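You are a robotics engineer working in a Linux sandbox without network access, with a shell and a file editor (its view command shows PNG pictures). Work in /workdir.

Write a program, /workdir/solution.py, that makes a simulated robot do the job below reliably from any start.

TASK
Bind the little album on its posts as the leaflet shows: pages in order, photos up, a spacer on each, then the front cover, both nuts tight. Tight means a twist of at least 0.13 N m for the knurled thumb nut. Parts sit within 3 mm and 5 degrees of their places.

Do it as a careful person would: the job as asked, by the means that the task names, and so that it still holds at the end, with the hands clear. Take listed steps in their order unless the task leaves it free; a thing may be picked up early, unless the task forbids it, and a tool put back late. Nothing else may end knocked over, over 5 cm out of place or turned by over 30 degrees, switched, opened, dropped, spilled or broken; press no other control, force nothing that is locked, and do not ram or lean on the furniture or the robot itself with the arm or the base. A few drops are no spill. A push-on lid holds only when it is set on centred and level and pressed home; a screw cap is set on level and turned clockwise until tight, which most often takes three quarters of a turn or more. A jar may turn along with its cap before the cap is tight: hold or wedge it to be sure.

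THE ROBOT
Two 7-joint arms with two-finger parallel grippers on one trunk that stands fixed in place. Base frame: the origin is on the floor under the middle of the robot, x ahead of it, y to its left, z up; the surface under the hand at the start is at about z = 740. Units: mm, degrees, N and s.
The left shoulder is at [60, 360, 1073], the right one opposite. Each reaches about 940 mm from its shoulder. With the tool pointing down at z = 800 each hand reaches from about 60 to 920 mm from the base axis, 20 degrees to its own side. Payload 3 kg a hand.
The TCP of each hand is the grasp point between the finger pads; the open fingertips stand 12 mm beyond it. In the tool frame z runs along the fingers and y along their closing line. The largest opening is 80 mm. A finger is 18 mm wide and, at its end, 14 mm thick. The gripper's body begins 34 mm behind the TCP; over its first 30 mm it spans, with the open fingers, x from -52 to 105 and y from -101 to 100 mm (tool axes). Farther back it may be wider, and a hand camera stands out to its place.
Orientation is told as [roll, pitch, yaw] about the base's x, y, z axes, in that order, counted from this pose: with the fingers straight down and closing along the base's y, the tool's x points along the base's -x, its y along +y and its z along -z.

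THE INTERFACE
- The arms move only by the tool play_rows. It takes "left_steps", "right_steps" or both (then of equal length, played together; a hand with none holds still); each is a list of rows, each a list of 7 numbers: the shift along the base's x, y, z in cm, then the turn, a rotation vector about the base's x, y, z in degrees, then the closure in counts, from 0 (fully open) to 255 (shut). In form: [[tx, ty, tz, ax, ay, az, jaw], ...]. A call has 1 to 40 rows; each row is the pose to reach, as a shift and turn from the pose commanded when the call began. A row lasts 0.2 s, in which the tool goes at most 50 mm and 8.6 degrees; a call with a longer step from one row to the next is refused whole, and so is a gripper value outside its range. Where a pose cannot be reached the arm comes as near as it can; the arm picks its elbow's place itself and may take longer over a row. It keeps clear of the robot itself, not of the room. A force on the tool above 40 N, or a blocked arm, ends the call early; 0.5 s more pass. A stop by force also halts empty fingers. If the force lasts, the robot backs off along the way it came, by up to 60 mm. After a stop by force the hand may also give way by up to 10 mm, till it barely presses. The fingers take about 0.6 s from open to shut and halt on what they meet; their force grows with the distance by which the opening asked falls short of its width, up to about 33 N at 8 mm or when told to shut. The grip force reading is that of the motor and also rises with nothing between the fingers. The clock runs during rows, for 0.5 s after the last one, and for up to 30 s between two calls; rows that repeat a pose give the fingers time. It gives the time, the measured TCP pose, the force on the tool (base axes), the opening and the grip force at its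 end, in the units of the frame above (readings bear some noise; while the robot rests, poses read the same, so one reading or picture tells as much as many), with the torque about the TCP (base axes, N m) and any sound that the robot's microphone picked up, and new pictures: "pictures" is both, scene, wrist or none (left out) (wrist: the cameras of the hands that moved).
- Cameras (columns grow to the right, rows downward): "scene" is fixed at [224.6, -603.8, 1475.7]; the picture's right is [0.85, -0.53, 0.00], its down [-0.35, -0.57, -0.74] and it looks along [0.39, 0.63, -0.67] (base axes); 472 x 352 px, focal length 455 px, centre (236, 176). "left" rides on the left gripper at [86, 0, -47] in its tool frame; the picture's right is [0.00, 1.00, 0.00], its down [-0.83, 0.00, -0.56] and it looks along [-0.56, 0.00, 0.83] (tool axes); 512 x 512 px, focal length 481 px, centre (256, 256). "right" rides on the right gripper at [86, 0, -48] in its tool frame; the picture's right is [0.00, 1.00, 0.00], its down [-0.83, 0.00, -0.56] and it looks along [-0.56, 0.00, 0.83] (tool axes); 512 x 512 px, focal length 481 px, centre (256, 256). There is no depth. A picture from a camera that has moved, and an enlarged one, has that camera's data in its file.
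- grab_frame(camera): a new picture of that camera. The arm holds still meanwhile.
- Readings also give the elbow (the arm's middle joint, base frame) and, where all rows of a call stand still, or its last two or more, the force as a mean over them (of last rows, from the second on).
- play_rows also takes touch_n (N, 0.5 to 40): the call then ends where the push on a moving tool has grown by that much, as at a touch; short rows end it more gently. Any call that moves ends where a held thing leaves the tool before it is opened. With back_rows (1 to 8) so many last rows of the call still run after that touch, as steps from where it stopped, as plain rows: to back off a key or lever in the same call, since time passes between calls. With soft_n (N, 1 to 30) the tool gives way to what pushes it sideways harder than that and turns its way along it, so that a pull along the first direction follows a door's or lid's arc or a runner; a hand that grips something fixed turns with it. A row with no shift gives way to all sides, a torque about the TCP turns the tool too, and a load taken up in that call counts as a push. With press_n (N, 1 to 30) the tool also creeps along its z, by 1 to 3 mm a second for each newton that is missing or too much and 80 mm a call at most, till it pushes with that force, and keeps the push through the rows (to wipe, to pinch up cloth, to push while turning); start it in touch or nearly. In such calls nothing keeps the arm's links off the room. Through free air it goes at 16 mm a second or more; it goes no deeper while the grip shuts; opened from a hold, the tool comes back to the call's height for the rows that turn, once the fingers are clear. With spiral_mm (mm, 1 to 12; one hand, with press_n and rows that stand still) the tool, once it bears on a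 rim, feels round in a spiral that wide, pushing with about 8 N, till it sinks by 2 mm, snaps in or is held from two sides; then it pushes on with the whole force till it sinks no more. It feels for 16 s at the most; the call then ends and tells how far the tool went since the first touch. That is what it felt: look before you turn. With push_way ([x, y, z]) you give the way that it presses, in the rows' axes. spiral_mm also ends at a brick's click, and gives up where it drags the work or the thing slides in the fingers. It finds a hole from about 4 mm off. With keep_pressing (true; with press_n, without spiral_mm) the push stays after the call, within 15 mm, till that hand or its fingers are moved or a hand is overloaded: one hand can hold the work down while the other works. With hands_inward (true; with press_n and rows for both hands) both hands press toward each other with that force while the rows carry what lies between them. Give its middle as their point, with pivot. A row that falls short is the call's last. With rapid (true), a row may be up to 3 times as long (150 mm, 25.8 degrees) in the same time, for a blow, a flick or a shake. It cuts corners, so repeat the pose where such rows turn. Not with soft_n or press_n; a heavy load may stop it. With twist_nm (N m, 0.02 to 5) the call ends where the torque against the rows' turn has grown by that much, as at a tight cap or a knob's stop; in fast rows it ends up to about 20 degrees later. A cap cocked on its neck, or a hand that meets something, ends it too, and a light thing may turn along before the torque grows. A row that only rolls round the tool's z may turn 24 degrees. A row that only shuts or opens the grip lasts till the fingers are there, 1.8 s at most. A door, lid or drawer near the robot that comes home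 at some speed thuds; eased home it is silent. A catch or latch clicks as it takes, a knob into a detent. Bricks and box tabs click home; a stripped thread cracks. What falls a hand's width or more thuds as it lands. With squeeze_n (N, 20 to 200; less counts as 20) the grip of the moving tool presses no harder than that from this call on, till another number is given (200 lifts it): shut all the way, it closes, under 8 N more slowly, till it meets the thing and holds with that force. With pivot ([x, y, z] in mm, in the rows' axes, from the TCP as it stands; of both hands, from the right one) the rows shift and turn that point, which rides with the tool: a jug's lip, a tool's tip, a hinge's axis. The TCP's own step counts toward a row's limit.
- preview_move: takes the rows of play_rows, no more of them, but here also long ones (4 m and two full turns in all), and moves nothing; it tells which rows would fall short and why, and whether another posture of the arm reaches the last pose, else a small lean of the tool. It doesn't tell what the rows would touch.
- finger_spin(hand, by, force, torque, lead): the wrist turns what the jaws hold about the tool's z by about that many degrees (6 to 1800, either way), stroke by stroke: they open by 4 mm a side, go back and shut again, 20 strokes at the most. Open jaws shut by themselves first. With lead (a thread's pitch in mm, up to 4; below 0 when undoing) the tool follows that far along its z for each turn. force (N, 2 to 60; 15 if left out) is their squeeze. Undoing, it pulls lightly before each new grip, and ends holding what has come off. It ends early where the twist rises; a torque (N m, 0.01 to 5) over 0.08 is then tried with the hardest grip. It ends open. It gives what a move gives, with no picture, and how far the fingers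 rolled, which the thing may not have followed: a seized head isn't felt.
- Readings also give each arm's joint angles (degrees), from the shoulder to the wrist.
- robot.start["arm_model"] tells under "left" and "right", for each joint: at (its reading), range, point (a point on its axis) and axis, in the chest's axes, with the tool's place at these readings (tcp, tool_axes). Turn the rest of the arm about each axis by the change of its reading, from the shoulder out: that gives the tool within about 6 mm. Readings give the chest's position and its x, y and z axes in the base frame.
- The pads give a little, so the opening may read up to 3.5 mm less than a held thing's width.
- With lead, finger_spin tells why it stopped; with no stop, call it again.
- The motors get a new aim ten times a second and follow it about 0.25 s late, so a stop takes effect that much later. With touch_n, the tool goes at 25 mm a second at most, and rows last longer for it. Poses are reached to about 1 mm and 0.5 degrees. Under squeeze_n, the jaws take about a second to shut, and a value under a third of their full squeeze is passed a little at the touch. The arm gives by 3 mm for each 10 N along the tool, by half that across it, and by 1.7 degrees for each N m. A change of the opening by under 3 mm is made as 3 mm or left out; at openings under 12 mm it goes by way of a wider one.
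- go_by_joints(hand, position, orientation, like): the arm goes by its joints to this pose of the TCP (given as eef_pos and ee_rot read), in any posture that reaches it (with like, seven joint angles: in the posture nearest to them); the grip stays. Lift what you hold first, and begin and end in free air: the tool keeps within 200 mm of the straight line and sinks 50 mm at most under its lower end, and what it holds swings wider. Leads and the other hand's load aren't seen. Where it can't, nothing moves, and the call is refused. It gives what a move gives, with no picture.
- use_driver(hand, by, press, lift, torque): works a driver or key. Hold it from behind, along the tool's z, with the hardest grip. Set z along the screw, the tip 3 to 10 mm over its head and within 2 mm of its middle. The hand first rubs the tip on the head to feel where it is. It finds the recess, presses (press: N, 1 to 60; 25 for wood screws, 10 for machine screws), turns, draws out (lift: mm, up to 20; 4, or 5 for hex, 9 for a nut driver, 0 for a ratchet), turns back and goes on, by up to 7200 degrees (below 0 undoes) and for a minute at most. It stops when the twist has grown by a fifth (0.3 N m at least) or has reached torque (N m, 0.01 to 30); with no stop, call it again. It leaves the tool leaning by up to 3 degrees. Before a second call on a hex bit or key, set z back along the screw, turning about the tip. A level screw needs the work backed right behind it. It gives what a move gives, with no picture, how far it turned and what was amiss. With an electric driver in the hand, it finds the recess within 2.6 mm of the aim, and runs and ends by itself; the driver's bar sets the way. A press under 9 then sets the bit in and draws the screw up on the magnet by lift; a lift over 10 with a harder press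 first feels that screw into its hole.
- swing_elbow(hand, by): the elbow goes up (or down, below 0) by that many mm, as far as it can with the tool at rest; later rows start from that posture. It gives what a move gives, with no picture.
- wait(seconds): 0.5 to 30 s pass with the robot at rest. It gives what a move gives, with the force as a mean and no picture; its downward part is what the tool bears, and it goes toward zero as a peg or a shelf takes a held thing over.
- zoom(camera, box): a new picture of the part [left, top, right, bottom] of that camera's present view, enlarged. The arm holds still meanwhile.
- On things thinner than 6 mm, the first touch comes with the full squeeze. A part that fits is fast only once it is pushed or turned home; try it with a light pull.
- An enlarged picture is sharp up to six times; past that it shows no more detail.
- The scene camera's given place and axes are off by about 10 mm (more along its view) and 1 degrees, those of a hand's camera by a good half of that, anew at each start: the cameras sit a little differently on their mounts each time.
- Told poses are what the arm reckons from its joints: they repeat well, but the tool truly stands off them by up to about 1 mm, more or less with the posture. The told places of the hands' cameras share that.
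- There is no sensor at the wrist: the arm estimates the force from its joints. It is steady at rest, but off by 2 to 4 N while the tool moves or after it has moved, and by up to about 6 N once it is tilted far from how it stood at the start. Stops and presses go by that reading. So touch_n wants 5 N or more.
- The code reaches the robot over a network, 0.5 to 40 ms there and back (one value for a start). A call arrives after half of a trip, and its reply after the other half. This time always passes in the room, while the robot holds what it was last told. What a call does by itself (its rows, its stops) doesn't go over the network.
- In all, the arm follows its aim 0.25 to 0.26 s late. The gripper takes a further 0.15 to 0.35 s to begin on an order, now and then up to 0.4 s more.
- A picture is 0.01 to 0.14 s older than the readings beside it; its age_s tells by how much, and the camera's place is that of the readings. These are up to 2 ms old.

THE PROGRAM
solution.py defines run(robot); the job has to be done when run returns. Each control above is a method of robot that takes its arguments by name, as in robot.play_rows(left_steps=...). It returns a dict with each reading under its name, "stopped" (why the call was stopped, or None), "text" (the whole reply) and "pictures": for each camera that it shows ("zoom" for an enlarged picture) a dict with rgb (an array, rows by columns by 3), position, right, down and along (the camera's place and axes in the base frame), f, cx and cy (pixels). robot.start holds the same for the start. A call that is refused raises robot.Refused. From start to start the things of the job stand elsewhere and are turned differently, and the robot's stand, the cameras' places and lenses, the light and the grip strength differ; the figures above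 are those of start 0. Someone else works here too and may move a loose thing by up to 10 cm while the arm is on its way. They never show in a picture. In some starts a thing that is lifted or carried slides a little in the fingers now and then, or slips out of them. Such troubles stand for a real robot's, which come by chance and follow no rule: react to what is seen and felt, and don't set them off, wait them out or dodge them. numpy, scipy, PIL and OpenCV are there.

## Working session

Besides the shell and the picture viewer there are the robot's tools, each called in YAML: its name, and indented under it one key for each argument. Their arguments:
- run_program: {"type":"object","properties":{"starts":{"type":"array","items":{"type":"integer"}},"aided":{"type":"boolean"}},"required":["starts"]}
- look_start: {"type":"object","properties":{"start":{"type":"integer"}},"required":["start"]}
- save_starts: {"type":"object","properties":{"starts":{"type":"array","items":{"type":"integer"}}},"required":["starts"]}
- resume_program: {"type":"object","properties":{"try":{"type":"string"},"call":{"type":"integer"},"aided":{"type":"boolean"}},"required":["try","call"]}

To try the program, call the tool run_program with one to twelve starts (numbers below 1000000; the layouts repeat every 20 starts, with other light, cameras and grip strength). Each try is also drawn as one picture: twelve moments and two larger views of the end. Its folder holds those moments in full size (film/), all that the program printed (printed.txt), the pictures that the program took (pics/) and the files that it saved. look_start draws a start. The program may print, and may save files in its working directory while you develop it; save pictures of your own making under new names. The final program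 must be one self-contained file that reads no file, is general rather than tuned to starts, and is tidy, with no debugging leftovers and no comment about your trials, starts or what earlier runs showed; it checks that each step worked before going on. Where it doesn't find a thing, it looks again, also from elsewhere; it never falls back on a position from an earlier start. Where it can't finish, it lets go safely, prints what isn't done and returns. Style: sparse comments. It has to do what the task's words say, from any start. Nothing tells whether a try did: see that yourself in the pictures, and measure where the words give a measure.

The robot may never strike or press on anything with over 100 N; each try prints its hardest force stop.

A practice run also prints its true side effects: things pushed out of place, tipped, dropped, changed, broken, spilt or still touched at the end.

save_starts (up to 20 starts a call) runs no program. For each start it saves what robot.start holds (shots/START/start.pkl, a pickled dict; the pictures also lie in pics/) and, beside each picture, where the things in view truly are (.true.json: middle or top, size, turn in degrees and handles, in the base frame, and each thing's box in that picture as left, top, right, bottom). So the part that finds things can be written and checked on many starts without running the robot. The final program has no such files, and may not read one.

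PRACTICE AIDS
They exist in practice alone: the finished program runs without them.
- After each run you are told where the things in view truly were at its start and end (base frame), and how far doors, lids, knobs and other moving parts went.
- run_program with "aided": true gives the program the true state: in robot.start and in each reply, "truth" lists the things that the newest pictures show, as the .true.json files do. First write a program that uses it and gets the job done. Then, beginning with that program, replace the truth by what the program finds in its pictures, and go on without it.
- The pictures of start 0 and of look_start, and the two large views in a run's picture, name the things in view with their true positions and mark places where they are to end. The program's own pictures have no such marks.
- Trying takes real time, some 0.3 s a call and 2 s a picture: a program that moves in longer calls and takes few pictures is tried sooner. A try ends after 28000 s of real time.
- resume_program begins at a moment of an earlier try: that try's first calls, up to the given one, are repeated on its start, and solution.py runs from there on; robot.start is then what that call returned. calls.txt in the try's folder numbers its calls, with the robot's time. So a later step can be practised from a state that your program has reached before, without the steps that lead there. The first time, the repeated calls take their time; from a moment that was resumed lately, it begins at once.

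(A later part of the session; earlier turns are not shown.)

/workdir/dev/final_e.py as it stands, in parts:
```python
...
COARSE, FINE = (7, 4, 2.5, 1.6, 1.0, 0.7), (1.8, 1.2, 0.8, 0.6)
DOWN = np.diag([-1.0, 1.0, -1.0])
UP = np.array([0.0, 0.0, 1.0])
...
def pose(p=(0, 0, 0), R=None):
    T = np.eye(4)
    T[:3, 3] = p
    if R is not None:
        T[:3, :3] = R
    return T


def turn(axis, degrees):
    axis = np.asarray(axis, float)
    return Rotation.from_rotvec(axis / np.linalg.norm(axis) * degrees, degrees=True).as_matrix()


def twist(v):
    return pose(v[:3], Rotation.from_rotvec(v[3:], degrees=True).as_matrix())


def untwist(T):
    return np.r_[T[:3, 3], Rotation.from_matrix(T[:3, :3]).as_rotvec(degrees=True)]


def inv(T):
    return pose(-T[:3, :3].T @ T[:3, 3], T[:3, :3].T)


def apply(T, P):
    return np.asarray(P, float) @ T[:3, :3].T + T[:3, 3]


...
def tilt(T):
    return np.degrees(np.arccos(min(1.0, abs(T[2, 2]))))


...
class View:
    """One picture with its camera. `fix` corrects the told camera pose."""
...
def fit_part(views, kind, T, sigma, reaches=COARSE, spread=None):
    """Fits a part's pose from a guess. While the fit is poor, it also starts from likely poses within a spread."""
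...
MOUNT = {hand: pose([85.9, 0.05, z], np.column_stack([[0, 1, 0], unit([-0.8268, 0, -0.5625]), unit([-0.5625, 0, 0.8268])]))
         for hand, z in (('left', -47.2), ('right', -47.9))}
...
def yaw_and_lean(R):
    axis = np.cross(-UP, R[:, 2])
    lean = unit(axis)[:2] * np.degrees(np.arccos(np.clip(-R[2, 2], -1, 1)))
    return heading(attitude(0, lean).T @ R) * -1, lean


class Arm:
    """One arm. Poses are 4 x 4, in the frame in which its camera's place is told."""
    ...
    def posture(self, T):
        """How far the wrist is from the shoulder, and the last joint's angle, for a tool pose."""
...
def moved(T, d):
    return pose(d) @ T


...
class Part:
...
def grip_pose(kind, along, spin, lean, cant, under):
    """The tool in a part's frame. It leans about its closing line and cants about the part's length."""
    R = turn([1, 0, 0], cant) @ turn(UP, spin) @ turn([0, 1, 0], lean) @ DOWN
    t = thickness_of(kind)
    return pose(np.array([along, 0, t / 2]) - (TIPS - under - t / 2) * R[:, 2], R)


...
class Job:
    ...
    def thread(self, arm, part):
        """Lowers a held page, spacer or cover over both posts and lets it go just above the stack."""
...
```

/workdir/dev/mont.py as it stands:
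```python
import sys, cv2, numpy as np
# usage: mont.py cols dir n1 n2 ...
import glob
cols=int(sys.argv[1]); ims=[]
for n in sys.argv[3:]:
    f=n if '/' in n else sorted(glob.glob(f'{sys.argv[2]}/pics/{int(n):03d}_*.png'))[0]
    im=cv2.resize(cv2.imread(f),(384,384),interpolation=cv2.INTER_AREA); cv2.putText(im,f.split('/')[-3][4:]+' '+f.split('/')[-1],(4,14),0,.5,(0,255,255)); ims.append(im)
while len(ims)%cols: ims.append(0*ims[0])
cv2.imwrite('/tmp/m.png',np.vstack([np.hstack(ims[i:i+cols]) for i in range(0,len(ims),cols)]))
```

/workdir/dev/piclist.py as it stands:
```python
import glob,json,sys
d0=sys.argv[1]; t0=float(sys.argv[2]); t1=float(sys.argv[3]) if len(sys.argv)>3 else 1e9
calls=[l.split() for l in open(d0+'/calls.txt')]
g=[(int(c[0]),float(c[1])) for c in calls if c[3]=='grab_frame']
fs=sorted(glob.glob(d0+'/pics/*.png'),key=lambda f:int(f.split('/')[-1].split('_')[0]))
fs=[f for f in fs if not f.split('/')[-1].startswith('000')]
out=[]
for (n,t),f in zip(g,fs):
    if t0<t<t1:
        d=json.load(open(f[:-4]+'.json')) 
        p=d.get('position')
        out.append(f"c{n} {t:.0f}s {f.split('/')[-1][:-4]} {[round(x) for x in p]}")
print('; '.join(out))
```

View /workdir/runs/045_start186/film.png

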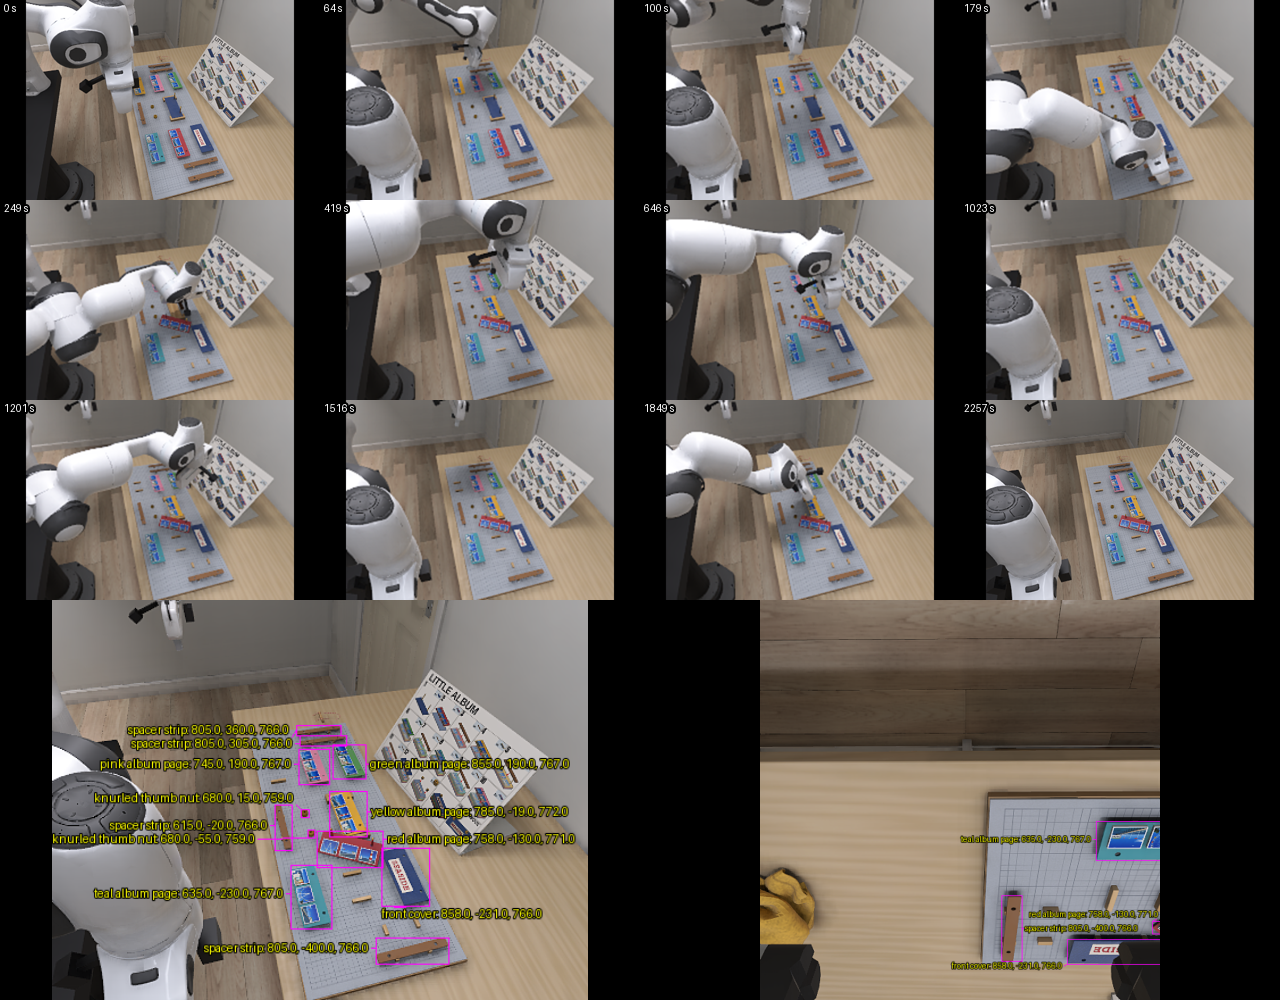

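View /workdir/runs/045_start206/film.png

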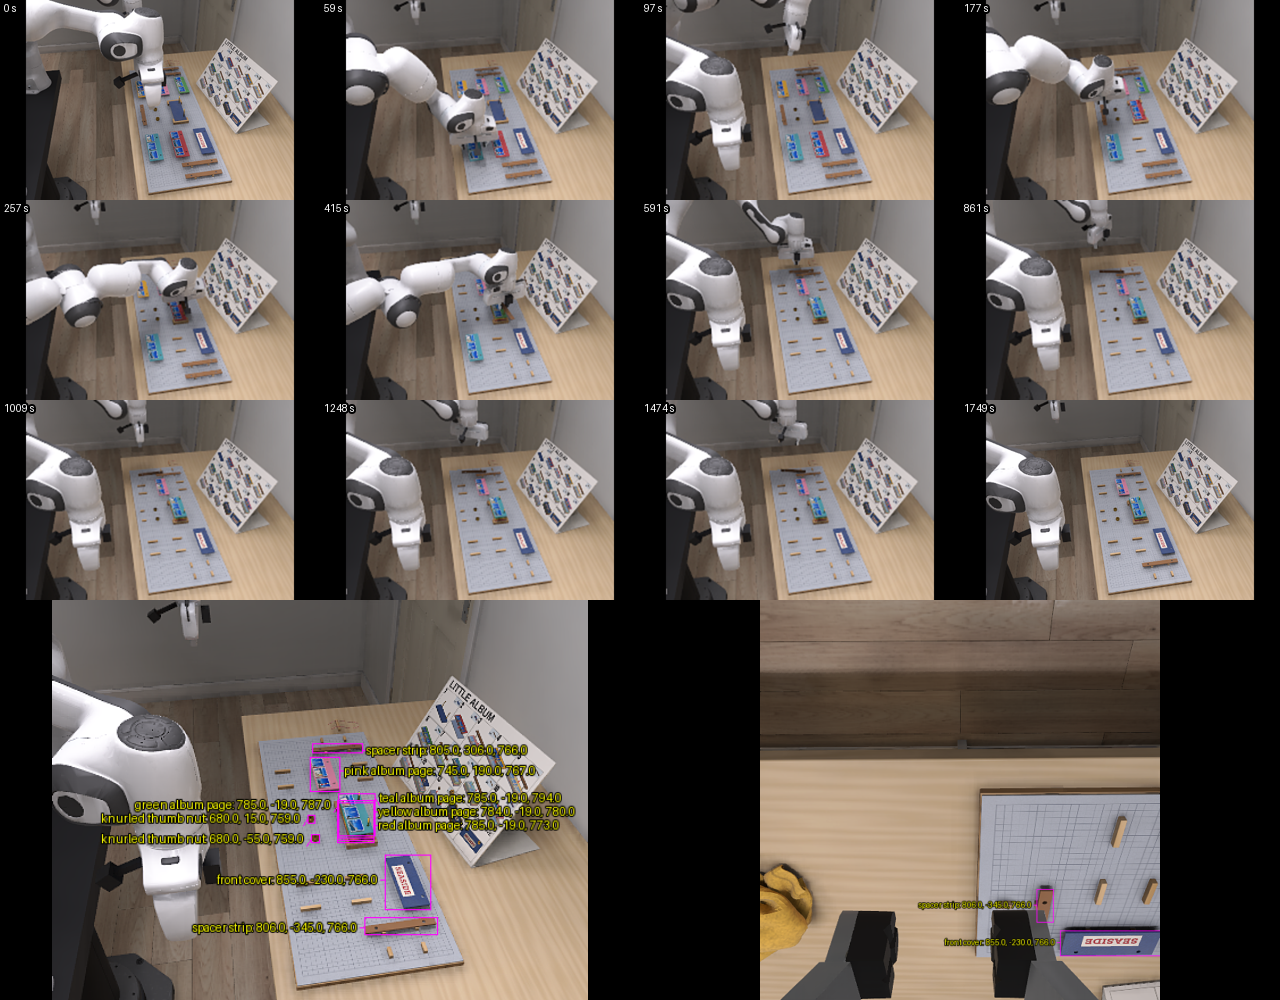

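```bash
cd /workdir; python3 dev/mont.py 4 runs/045_start186 87 94 99 112 116 118 127 129 138 148 157 166; sed -n 86,124p runs/045_start186/calls.txt | tr '\n' ';'; echo; python3 dev/piclist.py runs/045_start206 900 1800; sed -n 87,112p runs/045_start206/calls.txt | tr '\n' ';'
```

```text
86 181.8 s play_rows;87 190.4 s play_rows;88 191.7 s play_rows;89 191.7 s grab_frame;90 192.5 s play_rows;91 194.3 s play_rows;92 195.9 s play_rows;93 195.9 s grab_frame;94 197.2 s play_rows;95 197.2 s grab_frame;96 198.0 s play_rows;97 199.7 s play_rows;98 200.4 s play_rows;99 201.6 s play_rows;100 202.3 s play_rows;101 204.0 s play_rows;102 205.4 s play_rows;103 205.4 s grab_frame;104 206.6 s play_rows;105 206.6 s grab_frame;106 207.8 s play_rows;107 208.9 s play_rows;108 209.7 s play_rows;109 210.8 s play_rows;110 211.5 s play_rows;111 212.7 s play_rows;112 214.6 s play_rows;113 214.6 s grab_frame;114 216.2 s play_rows;115 218.0 s play_rows;116 222.9 s play_rows;117 224.7 s play_rows;118 226.4 s play_rows;119 228.4 s play_rows;120 229.5 s play_rows;121 230.9 s play_rows;122 230.9 s grab_frame;123 232.1 s play_rows;124 232.2 s grab_frame;
c413 903s 462_left [630, 484, 1030]; c415 907s 465_left [630, 232, 1031]; c421 934s 471_left [557, 347, 1030]; c423 937s 473_left [629, 472, 1031]; c425 942s 475_left [630, 220, 1031]; c431 971s 482_left [555, 333, 1030]; c433 974s 484_left [628, 458, 1030]; c435 978s 486_left [629, 206, 1031]; c438 994s 489_left [774, 459, 1031]; c441 1009s 493_left [556, 332, 1031]; c443 1012s 495_left [628, 458, 1031]; c445 1017s 497_left [629, 206, 1030]; c448 1033s 500_left [774, 458, 1031]; c450 1048s 502_left [581, 251, 1193]; c452 1053s 504_left [580, -20, 1193]; c455 1062s 507_right [581, -289, 1194]; c458 1068s 511_left [465, 332, 1030]; c460 1071s 513_left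 [538, 459, 1030]; c462 1076s 515_left [538, 206, 1031]; c464 1089s 517_left [556, 482, 1031]; c466 1092s 519_left [628, 609, 1031]; c468 1096s 521_left [629, 356, 1031]; c474 1121s 527_left [556, 344, 1031]; c476 1124s 530_left [629, 471, 1031]; c478 1128s 532_left [629, 219, 1031]; c484 1159s 538_left [556, 359, 1031]; c486 1162s 540_left [629, 485, 1030]; c488 1166s 542_left [629, 232, 1031]; c496 1204s 551_left [556, 351, 1030]; c498 1207s 553_left [628, 478, 1031]; c500 1212s 555_left [629, 225, 1031]; c506 1240s 561_left [578, 352, 1031]; c508 1244s 563_left [651, 478, 1031]; c510 1248s 566_left [651, 225, 1031]; c516 1275s 572_left [565, 353, 1030]; c518 1278s 574_left [639, 479, 1031]; c520 1282s 576_left [638, 227, 1031]; c526 1314s 582_left [566, 342, 1031]; c528 1316s 585_left [639, 468, 1031]; c530 1321s 587_left [639, 216, 1031]; c538 1357s 595_left [578, 348, 1031]; c540 1360s 597_left [650, 474, 1030]; c542 1364s 599_left [650, 221, 1031]; c545 1380s 602_left [796, 474, 1030]; c551 1409s 609_left [574, 352, 1030]; c553 1412s 611_left [646, 478, 1030]; c555 1417s 613_left [648, 225, 1031]; c558 1429s 616_left [575, 352, 1030]; c560 1432s 618_left [648, 478, 1030]; c562 1436s 620_left [648, 226, 1030]; c568 1467s 626_left [575, 363, 1031]; c570 1470s 628_left [648, 489, 1031]; c572 1474s 631_left [649, 237, 1031]; c575 1490s 634_left [794, 489, 1031]; c582 1525s 641_left [578, 371, 1030]; c584 1528s 643_left [651, 497, 1030]; c586 1532s 645_left [651, 245, 1030]; c588 1548s 647_left [694, 336, 908]; c590 1549s 649_left [700, 338, 828]; c593 1553s 653_left [699, 338, 808]; c596 1558s 656_left [632, 171, 828]; c602 1573s 662_right [628, 79, 906]; c604 1574s 664_right [629, 76, 894]; c606 1576s 666_right [628, 83, 815]; c609 1580s 669_right [628, 83, 796]; c621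 1603s 681_right [612, -136, 894]; c623 1605s 683_right [612, -131, 817]; c626 1609s 686_right [612, -130, 795]; c638 1634s 698_right [693, -347, 893]; c640 1635s 701_right [697, -351, 893]; c642 1636s 703_right [703, -351, 814]; c645 1640s 706_right [703, -351, 794]; c656 1663s 717_right [690, -343, 894]; c658 1664s 719_right [696, -342, 814]; c661 1668s 722_right [697, -343, 795]; c672 1691s 733_right [690, -344, 893]; c674 1692s 735_right [696, -344, 814]; c677 1696s 738_right [696, -345, 795]; c688 1719s 749_right [689, -344, 893]; c690 1720s 751_right [694, -344, 814]; c693 1724s 755_right [694, -344, 794]
87 181.9 s play_rows;88 182.0 s grab_frame;89 183.2 s play_rows;90 189.4 s play_rows;91 190.6 s play_rows;92 191.7 s play_rows;93 192.7 s play_rows;94 199.5 s play_rows;95 201.4 s play_rows;96 203.1 s play_rows;97 205.1 s play_rows;98 206.2 s play_rows;99 207.7 s play_rows;100 207.7 s grab_frame;101 208.9 s play_rows;102 208.9 s grab_frame;103 210.9 s play_rows;104 212.8 s play_rows;105 215.0 s play_rows;106 217.5 s play_rows;107 221.7 s play_rows;108 221.7 s grab_frame;109 224.7 s play_rows;110 224.7 s grab_frame;111 229.1 s play_rows;112 229.1 s grab_frame;
```

View /tmp/m.png

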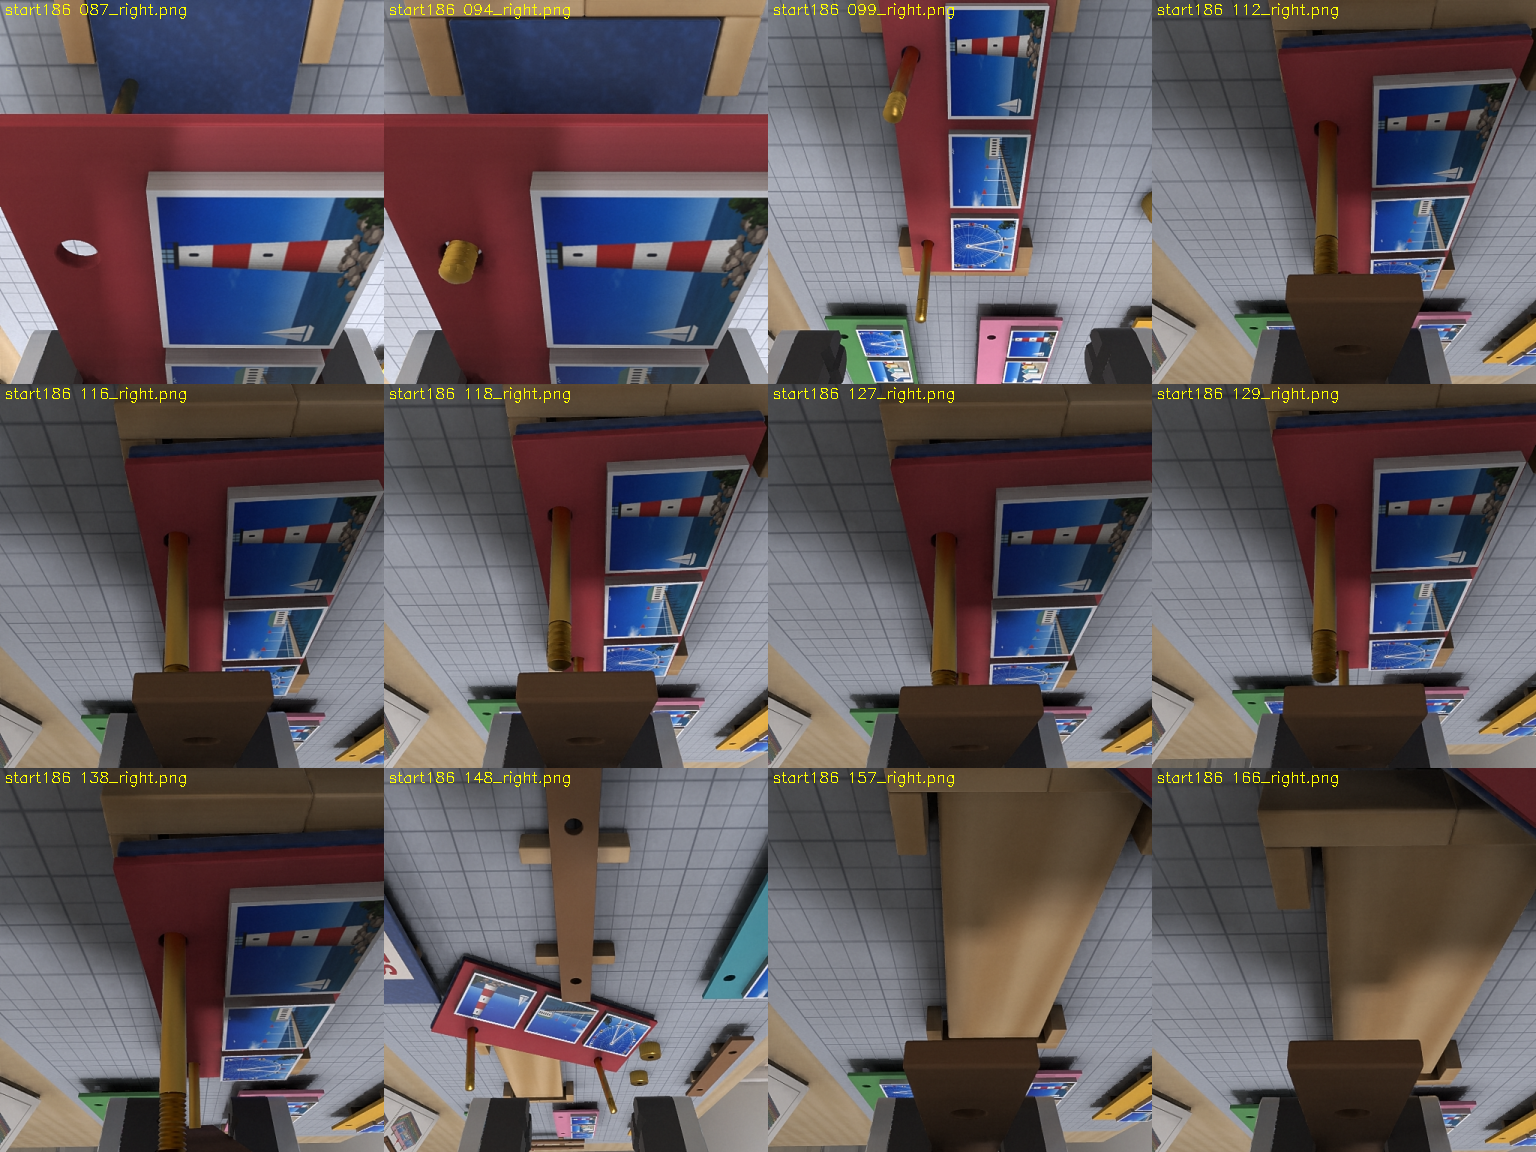

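```bash
cd /workdir; cat > /tmp/probe.py <<'EOF'


def run(robot):
    np.set_printoptions(precision=1, suppress=True, linewidth=200)
    s = robot.start
    print(s['text'][:900])
    print('joints', s['right_joint angles'], 'elbow', s['right_elbow'], 'chest', s['chest position'])
    m = s.get('arm_model')
    print('ranges', m and m['right']['range'])
    R = Rotation.from_euler('xyz', s['right_ee_rot'], degrees=True).as_matrix() @ DOWN
    T = pose(s['right_eef_pos'], R)
    a = Arm.__new__(Arm); a.side = -1.0; a.shoulder = np.array([60, -360, 1073.]); a.roll_range = (-166, 166)
    print('tool', T[:3, 3], tilt(T), 'model', a.posture(T))
    for d in (0.2, 0.5, 1.0):
        print(d, robot.preview_move(right_steps=[[d, 0.4 * d, 0, 0, 0, 0, 255]])['text'][:400])
    for by in (60,):
        r = robot.swing_elbow(hand='right', by=by)
        print(r['text'][:200], r['right_joint angles'], r['right_elbow'])
        for d in (0.2, 0.5, 1.0):
            print(d, robot.preview_move(right_steps=[[d, 0.4 * d, 0, 0, 0, 0, 255]])['text'][:300])
EOF
cat dev/final_e.py /tmp/probe.py > solution.py
```

```text
(no output)
```

resume_program:
  try: "045_start206"
  call: 93

```text
start 206: the program ran to its end; ended at 194 s after 7 calls; force stops 0; side effects: pa spacer4 is still touched; picture: runs/046_start206/film.png
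truly, at the start (base frame, mm): red album page middle [745.0, -230.0, 767.0], turned -90.0 degrees; spacer strip middle [805.0, 305.0, 766.0], turned 0.0 degrees; yellow album page middle [635.0, 190.0, 767.0], turned -90.0 degrees; spacer strip middle [805.0, 360.0, 766.0], turned 0.0 degrees; green album page middle [855.0, 190.0, 767.0], turned -90.0 degrees; spacer strip middle [805.0, -345.0, 766.0], turned 0.0 degrees; teal album page middle [635.0, -230.0, 767.0], turned -90.0 degrees; spacer strip middle [805.0, -400.0, 766.0], turned 0.0 degrees; pink album page middle [745.0, 190.0, 767.0], turned -90.0 degrees; spacer strip middle [615.0, -20.0, 766.0], turned -90.0 degrees; front cover middle [855.0, -230.0, 766.0], turned -90.0 degrees; knurled thumb nut middle [680.0, 15.0, 759.0], turned -90.0 degrees; knurled thumb nut middle [680.0, -55.0, 759.0], turned -90.0 degrees; back cover middle [785.0, -20.0, 792.0], turned -90.0 degrees; grey project board middle [745.0, -20.0, 755.0], turned -90.0 degrees
truly, at the end (base frame, mm): red album page middle [785.0, -19.0, 773.0], turned -90.0 degrees; spacer strip middle [805.0, 305.0, 766.0], turned 0.0 degrees; yellow album page middle [635.0, 190.0, 767.0], turned -90.0 degrees; spacer strip middle [805.0, 360.0, 766.0], turned 0.0 degrees; green album page middle [855.0, 190.0, 767.0], turned -90.0 degrees; spacer strip middle [805.0, -345.0, 766.0], turned 0.0 degrees; teal album page middle [635.0, -230.0, 767.0], turned -90.0 degrees; spacer strip middle [805.0, -400.0, 766.0], turned 0.0 degrees; pink album page middle [745.0, 190.0, 767.0], turned -90.0 degrees; spacer strip middle [777.0, -28.0, 844.0], turned 119.0 degrees; front cover middle [855.0, -230.0, 766.0], turned -90.0 degrees;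 knurled thumb nut middle [680.0, 15.0, 759.0], turned -90.0 degrees; knurled thumb nut middle [680.0, -55.0, 759.0], turned -90.0 degrees; back cover middle [785.0, -20.0, 792.0], turned -90.0 degrees; grey project board middle [745.0, -20.0, 755.0], turned -90.0 degrees; album leaflet middle [1079.0, 27.0, 873.0], turned -80.0 degrees
t: 192.7
left_eef_pos: [430.9, 470.2, 1059.9]
left_ee_rot: [0.0, 0.1, 0.1]
left_ft_force: [0.4, 0.4, -1.2]
left_mean force: [0.49, 0.36, -1.16]
left_torque: [0.05, 0.14, 0.0]
left_width: 80.0
left_grip_force: 0.1
left_joint angles: [-4.2, -28.2, -11.6, 148.1, -6.3, 59.9, -11.2]
left_elbow: [-18.9, 371.0, 1390.0]
right_eef_pos: [768.9, -12.8, 850.2]
right_ee_rot: [-5.5, -10.8, -58.9]
right_ft_force: [4.0, 1.7, -0.4]
right_mean force: [3.97, 1.75, -0.36]
right_torque: [-0.26, 0.33, 0.05]
right_width: 17.1
right_grip_force: 44.3
right_joint angles: [31.7, 77.0, -10.9, 26.1, -0.4, 82.3, 88.2]
right_elbow: [346.2, -202.0, 1065.1]
right joints allow a turn about the tool's z of: [30.0, -300.0]
chest position: [-0.0, 0.2, 1072.9]
chest axes: [[1.0, 0.0, 0.0], [0.0, 1.0, 0.0], [0.0, 0.0, 1.0]]
joints [31.7, 77.0, -10.9, 26.1, -0.4, 82.3, 88.2] elbow [346.2, -202.0, 1065.1] chest [-0.0, 0.2, 1072.9]
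ranges [[-164.0, 164.0], [-99.0, 99.0], [-164.0, 164.0], [6.0, 174.0], [-164.0, 164.0], [-33.0, 179.0], [-209.0, 119.0]]
tool [768.9 -12.8 850.2] 12.104985050671617 model (np.float64(719.3065862745192), np.float64(90.60427327351198))
0.2 every row is in reach
0.5 right hand would fall short: row 1 (row 1: the arm is stretched; short by 5.0 mm and 0.0 degrees; no clear posture reaches the last pose from here; it does with the tool turned by [29.0, -7.0, 2.0] degrees about the base axes)
1.0 right hand would fall short: row 1 (row 1: the arm is stretched; short by 11.0 mm and 0.0 degrees; no clear posture reaches the last pose from here; it does with the tool turned by [29.0, -7.0, 2.0] degrees about the base axes)
t: 193.6
left_eef_pos: [430.9, 470.1, 1059.9]
left_ee_rot: [0.0, 0.1, 0.1]
left_ft_force: [0.5, 0.4, -1.1]
left_torque: [0.05, 0.14, 0.0]
left_width: 80.0
left_grip_force: 0.1
left_joint angles: [-4.2 [31.8, 76.1, -10.8, 27.7, -0.5, 81.6, 88.3] [344.9, -201.0, 1070.0]
0.2 every row is in reach
0.5 right hand would fall short: row 1 (row 1: the arm is stretched; short by 5.0 mm and 0.0 degrees; no clear posture reaches the last pose from here; it does with the tool turned by [29.0, -7.0, 2.0] degrees about the base axes)
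1.0 right hand would fall short: row 1 (row 1: the arm is stretched; short by 11.0 mm and 0.0 degrees; no clear posture reaches the last pose from here; it does with the tool turned by [29.0, -7.0, 2.0] degrees about the base axes)
```

```bash
cd /workdir; cp dev/final_d.py solution.py; python3 - <<'EOF'
import json,glob,numpy as np,cv2
exec(open('dev/final_e.py').read())
np.set_printoptions(precision=1,suppress=True,linewidth=200)
ims=[]
for d,ns in (('045_start186',(87,94,99,101,103,107,112,116,118,127,129,138,157,166)),('045_start206',(84,93,146,149,158,202,211))):
    for n in ns:
        f=glob.glob(f'runs/{d}/pics/{n:03d}_right.json')[0]; p=json.load(open(f))
        T=pose(p['position'],np.column_stack([p['right'],p['down'],p['along']]))@inv(MOUNT['right'])
        u,_,vt=np.linalg.svd(T[:3,:3]); T[:3,:3]=u@vt
        print(d,n,T[:3,3],'yaw/lean',*[np.round(x,1) for x in yaw_and_lean(T[:3,:3])])
for d,n in (('045_start186',103),('045_start186',107),('045_start186',112),('045_start206',146),('045_start206',149),('045_start206',202)):
    im=cv2.imread(glob.glob(f'runs/{d}/pics/{n:03d}_right.png')[0]); cv2.putText(im,f'{d} {n}',(4,14),0,.5,(0,255,255)); ims.append(im)
cv2.imwrite('/tmp/m.png',np.vstack([np.hstack(ims[:3]),np.hstack(ims[3:])]))
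EOF
```

```text
045_start186 87 [785.4 -19.9 834.3] yaw/lean 90.3 [ 5.5 -0.7]
045_start186 94 [785.6 -20.2 813.5] yaw/lean 90.3 [ 5.5 -0.7]
045_start186 99 [786.2 -20.1 864.3] yaw/lean 90.3 [ 5.5 -0.7]
045_start186 101 [ 782.  -344.5  866. ] yaw/lean 0.3 [  0.2 -18. ]
045_start186 103 [ 787.9 -345.7  786.5] yaw/lean 0.3 [  0.2 -18. ]
045_start186 107 [ 788.  -345.9  768.7] yaw/lean 0.3 [  0.2 -18. ]
045_start186 112 [805.4 -37.7 835.3] yaw/lean 90.1 [17.9  0.2]
045_start186 116 [806.2 -37.4 824.3] yaw/lean 90.1 [17.6  0. ]
045_start186 118 [805.8 -38.4 834.6] yaw/lean 90.1 [17.7 -0. ]
045_start186 127 [806.3 -38.1 824.1] yaw/lean 90.1 [19.2  0.1]
045_start186 129 [805.  -37.3 833.3] yaw/lean 90.3 [20.5  0.6]
045_start186 138 [806.  -36.6 817.8] yaw/lean 90.2 [21.2  0.5]
045_start186 157 [805.1 -38.4 836.8] yaw/lean 90.8 [19.7  0.6]
045_start186 166 [805.9 -38.5 816.7] yaw/lean 90.2 [19.2  0.6]
045_start206 84 [783.8 -14.4 831.1] yaw/lean 89.8 [ 5.7 -2.2]
045_start206 93 [784.1 -15.6 810. ] yaw/lean 89.8 [ 6. -2.]
045_start206 146 [612.5 -21.7 766.3] yaw/lean 89.5 [18.  -2.5]
045_start206 149 [804.1 -20.3 833.4] yaw/lean 89.6 [17.4 -2.2]
045_start206 158 [804.2 -21.  812. ] yaw/lean 90.1 [18.  -2.1]
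045_start206 202 [803.8 -32.  833.4] yaw/lean 89.0 [18.2 -0.3]
045_start206 211 [802.7 -30.3 813.5] yaw/lean 90.0 [19.4 -0.3]
```

View /tmp/m.png

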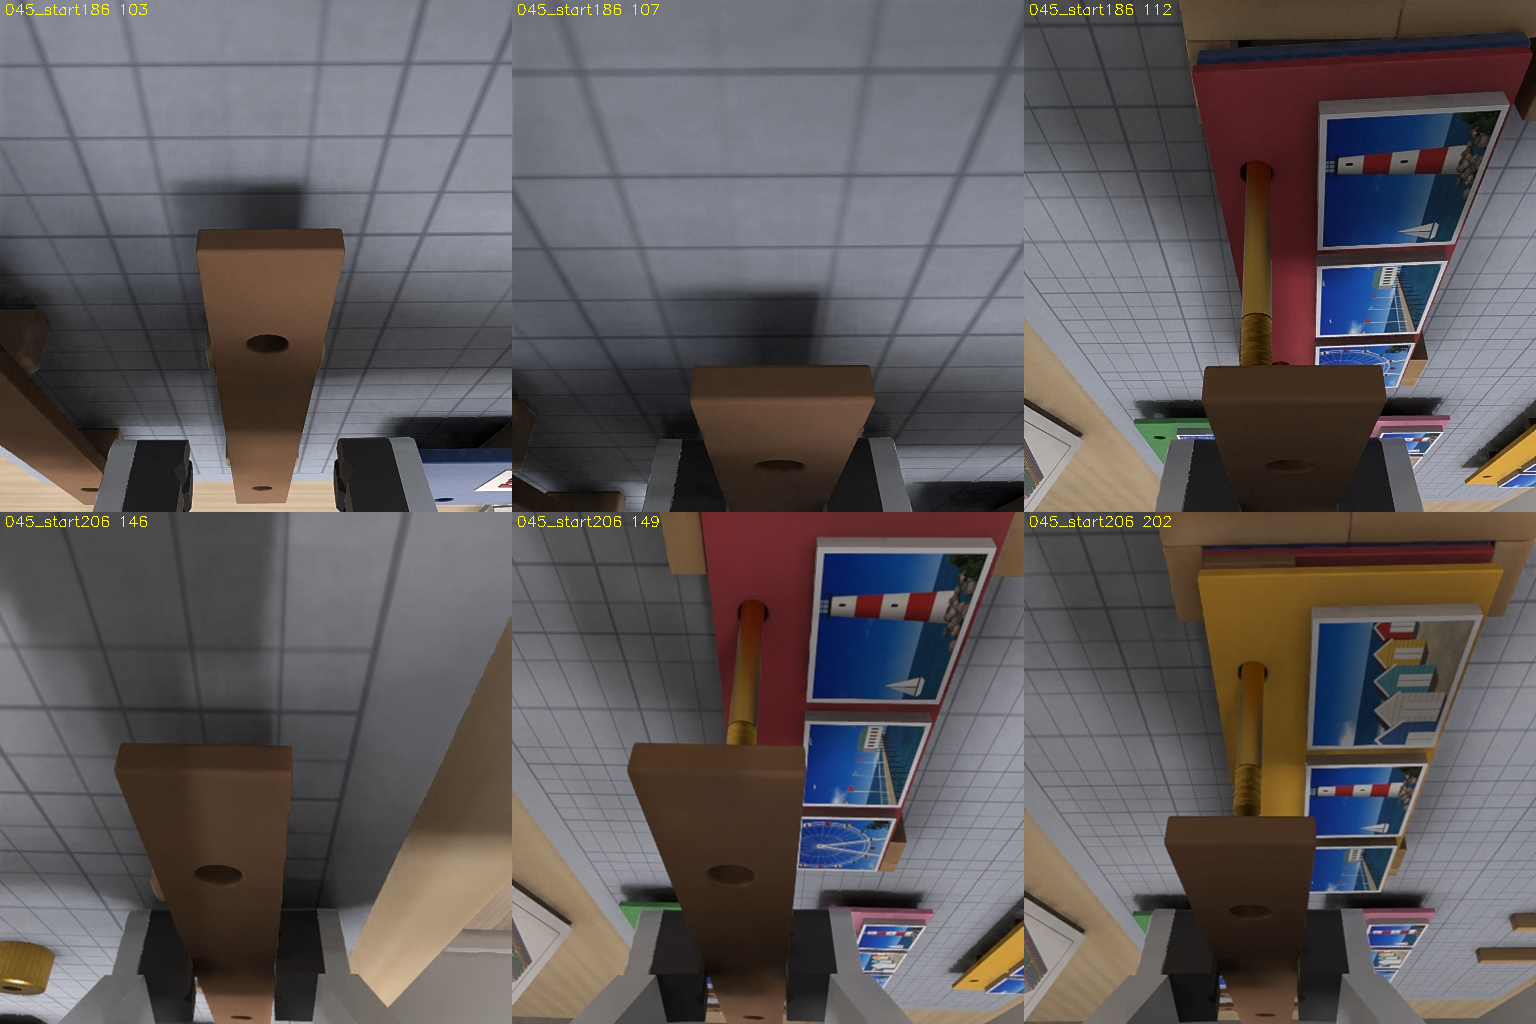

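```bash
cd /workdir; python3 - <<'EOF'
import json,glob,numpy as np,cv2
from PIL import Image
exec(open('dev/final_e.py').read())
np.set_printoptions(precision=1,suppress=True,linewidth=200)
def view(d,n):
    f=glob.glob(f'runs/{d}/pics/{n:03d}_*.json')[0]; p=json.load(open(f)); p['rgb']=np.array(Image.open(f[:-4]+'png').convert('RGB'))
    v=View(p); v.tool=v.told@inv(MOUNT['right']); return v
for d,ns in (('045_start186',(99,112,116,118,127,129,138)),('045_start206',(98,149,158))):
    for n in ns:
        v=view(d,n)
        S=pose([785,-20,769.5],turn(UP,-90))
        T,fit=fit_part([v],'red',S,(6,6,6,5,5,3),COARSE,(8,8,8,6,3,3))
        print(d,n,untwist(inv(S)@T),round(fit,2))
ims=[]
for d,n in (('045_start186',66),('045_start186',99),('045_start186',101),('045_start186',118),('045_start186',138),('045_start186',148)):
    im=cv2.imread(glob.glob(f'runs/{d}/pics/{n:03d}_right.png')[0]); cv2.putText(im,f'{d} {n}',(4,14),0,.5,(0,255,255)); ims.append(im)
cv2.imwrite('/tmp/m.png',np.vstack([np.hstack(ims[:3]),np.hstack(ims[3:])]))
EOF
sed -n 74,90p runs/045_start186/calls.txt | tr '\n' ';'; ls runs/045_start186/film
```

```text
045_start186 99 [-4.5 -0.2  0.8  0.2 -0.2  0.4] 0.81
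045_start186 112 [-4.   2.5  3.9  0.5 -1.7  3.1] 0.48
045_start186 116 [ 4.3 -6.5  3.1  4.3 -9.8  0.4] 0.45
045_start186 118 [-3.2  2.5  2.7  0.2 -2.8  3.3] 0.45
045_start186 127 [-2.2  2.7  3.6  0.4 -3.1  2.9] 0.44
045_start186 129 [-3.5  2.5  4.2  0.5 -1.7  3.1] 0.51
045_start186 138 [-3.5  2.7  4.2  0.1 -1.7  3.3] 0.47
045_start206 98 [-12.7   4.8 -14.7   0.1  -0.1   0.1] 0.77
045_start206 149 [ -9.4   3.7   3.2 -17.   -0.4  -0.1] 0.28
045_start206 158 [-9.6  1.5  1.8 -0.7  1.8  0.3] 0.27
74 163.1 s grab_frame;75 165.3 s play_rows;76 167.0 s play_rows;77 169.0 s play_rows;78 169.0 s grab_frame;79 175.6 s play_rows;80 175.6 s grab_frame;81 176.8 s play_rows;82 176.8 s grab_frame;83 178.8 s play_rows;84 180.8 s play_rows;85 180.8 s grab_frame;86 181.8 s play_rows;87 190.4 s play_rows;88 191.7 s play_rows;89 191.7 s grab_frame;90 192.5 s play_rows;00_0s.png
01_64s.png
02_100s.png
03_179s.png
04_249s.png
05_419s.png
06_646s.png
07_1023s.png
08_1201s.png
09_1516s.png
10_1849s.png
11_2257s.png
```

View /tmp/m.png

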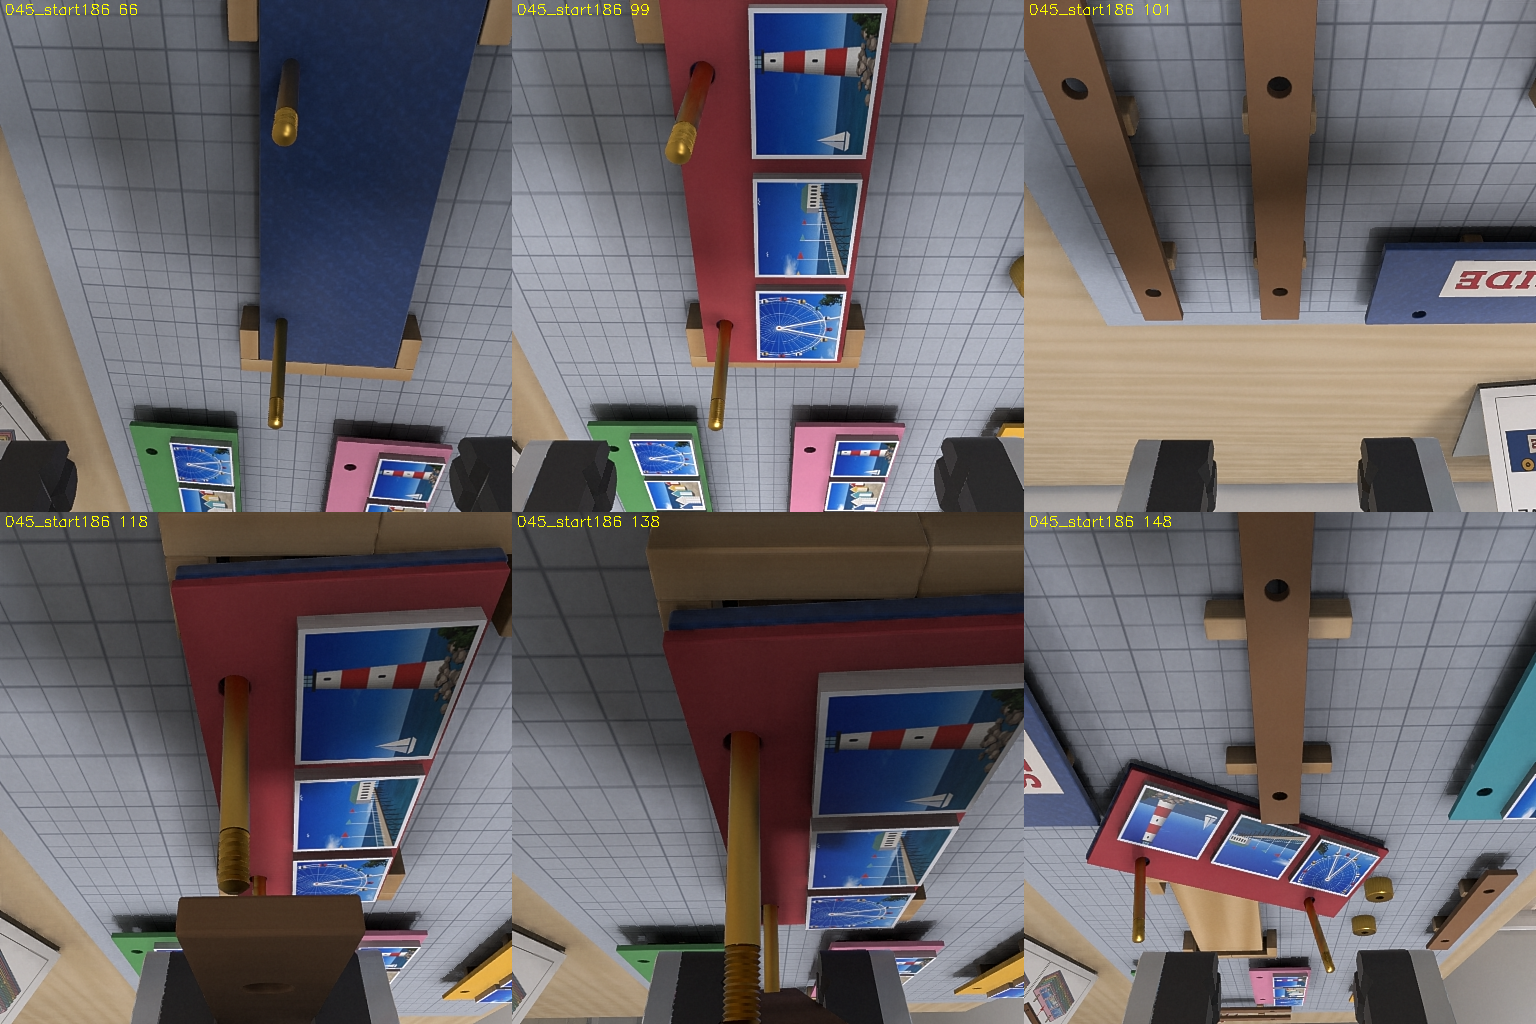

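```bash
cd /workdir; cat > dev/carrypath.py <<'EOF'
import sys,pickle,types,numpy as np
exec(open(sys.argv[1]).read())
np.set_printoptions(precision=0,suppress=True,linewidth=200)
class Done(Exception): pass
def case(st,c,hand,dx,dy,yaw,along,lean,verbose):
    start=pickle.load(open(f'shots/{st}/start.pkl','rb'))
    job=Job(types.SimpleNamespace(start=start))
    A=pose([c[0],c[1],766],turn(UP,-90)); job.album=A
    for a in job.arms: a.album=A
    P=lambda k,dx,dy,yaw=-90: Part(k,pose([c[0]+dx,c[1]+dy,764],turn(UP,yaw)))
    allp=[P('yellow',-150,210),P('green',70,210),P('teal',-150,-210),P('pink',-40,210),P('cover',70,-210),P('spacer',20,380,0),P('spacer',20,-380,0),P('spacer',-170,0)]
    part=P('spacer',dx,dy,yaw)
    job.parts=allp+[part]; job.rests=[Part(p.kind,p.T) for p in job.parts]; job.height=6.5; job.stack=['back','red']
    arm=[a for a in job.arms if a.hand==hand][0]
    G=min((grip_pose('spacer',along,0,l,0,8) for l in (lean,-lean)),key=lambda G:arm.posture(part.T@G)[0])
    arm.aim=moved(part.T@G,12*UP); job.held=inv(G)
    def play(path,**o):
        arm.path=path; raise Done
    arm.play=play
    try: job.thread(arm,part)
    except Done: pass
    posts=np.concatenate([apply(A,[(x,20,z) for z in np.arange(8,53,2.)]) for x in (-50,50)])
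    worst=99
    for i,(X0,X1) in enumerate(zip(arm.path,arm.path[1:])):
        best=[]
        for k in np.arange(0,1,0.2):
            X=X0@twist(k*untwist(inv(X0)@X1))
            Q=apply(inv(X),posts); Q[:,1]=np.abs(Q[:,1])
            ds=[np.linalg.norm(Q-np.clip(Q,lo,hi),axis=1).min()-2.5 for lo,hi in (([-9,9,-8],[9,23,12]),([-13,11,-34],[13,41,-8]),([-52,0,-70],[105,101,-34]))]
            S=apply(inv(X@job.held),posts); ds.append(np.linalg.norm(S-np.clip(S,[-74,-9,0],[74,9,4]),axis=1).min()-2.5)
            best.append(ds)
        m=np.min(best,0); worst=min(worst,m.min())
        if verbose and m.min()<25: print(i,X0[:3,3],'stretch',round(arm.posture(X0)[0]),'finger, knuckle, body, part',m)
    print(st,hand,along,lean,'rows',len(arm.path),'worst',round(worst,1))
case(6,(785,-20),'right',20,-325,0,-17,18,True)
for a in ((6,(785,-20),'right',20,-325,0,-17,12),(6,(785,-20),'right',20,-325,0,0,18),(0,(685,30),'right',20,-325,0,0,0),(0,(685,30),'left',20,325,0,0,0),(5,(735,-70),'left',20,325,0,0,12),(3,(585,-70),'right',20,-325,0,0,0),(3,(585,-70),'right',-170,0,-90,0,0)): case(*a,False)
EOF
python3 dev/carrypath.py dev/final_e.py
```

```text
21 [ 775. -179.  793.] stretch 645 finger, knuckle, body, part [84. 86. 61. 20.]
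22 [ 775. -166.  793.] stretch 647 finger, knuckle, body, part [71. 73. 49. 18.]
23 [ 775. -152.  793.] stretch 650 finger, knuckle, body, part [57. 59. 38. 18.]
24 [ 775. -139.  793.] stretch 653 finger, knuckle, body, part [44. 46. 28. 18.]
25 [ 775. -126.  793.] stretch 656 finger, knuckle, body, part [31. 33. 22. 18.]
26 [ 775. -112.  793.] stretch 659 finger, knuckle, body, part [18. 19. 18. 18.]
27 [775. -99. 793.] stretch 662 finger, knuckle, body, part [ 7.  6. 17. 18.]
28 [775. -86. 802.] stretch 665 finger, knuckle, body, part [ 4. -2. 21. 18.]
29 [775. -72. 814.] stretch 667 finger, knuckle, body, part [ 4.  2. 28. 18.]
30 [775. -59. 818.] stretch 671 finger, knuckle, body, part [ 5.  2. 28. 18.]
31 [775. -46. 822.] stretch 675 finger, knuckle, body, part [14. 10. 27. 19.]
32 [775. -39. 823.] stretch 677 finger, knuckle, body, part [21. 16. 26. 19.]
33 [775. -38. 823.] stretch 677 finger, knuckle, body, part [21. 17. 26. 17.]
34 [777. -38. 823.] stretch 679 finger, knuckle, body, part [21. 17. 26. 15.]
35 [782. -38. 835.] stretch 683 finger, knuckle, body, part [25. 24. 38. 14.]
36 [787. -38. 835.] stretch 687 finger, knuckle, body, part [25. 24. 38. 11.]
37 [792. -38. 835.] stretch 692 finger, knuckle, body, part [25. 24. 38. 11.]
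38 [797. -38. 835.] stretch 696 finger, knuckle, body, part [25. 25. 38. 11.]
39 [802. -38. 835.] stretch 701 finger, knuckle, body, part [25. 26. 38. 11.]
40 [804. -38. 835.] stretch 703 finger, knuckle, body, part [26. 26. 38. 11.]
41 [805. -38. 836.] stretch 704 finger, knuckle, body, part [26. 27. 39. 11.]
42 [805. -38. 836.] stretch 704 finger, knuckle, body, part [26. 27. 39. 11.]
6 right -17 18 rows 44 worst -2.0
6 right -17 12 rows 30 worst 5.1
6 right 0 18 rows 29 worst 4.0
0 right 0 0 rows 40 worst 1.2
0 left 0 0 rows 40 worst 1.2
5 left 0 12 rows 43 worst -2.5
3 right 0 0 rows 40 worst 1.2
3 right 0 0 rows 31 worst 10.5
```

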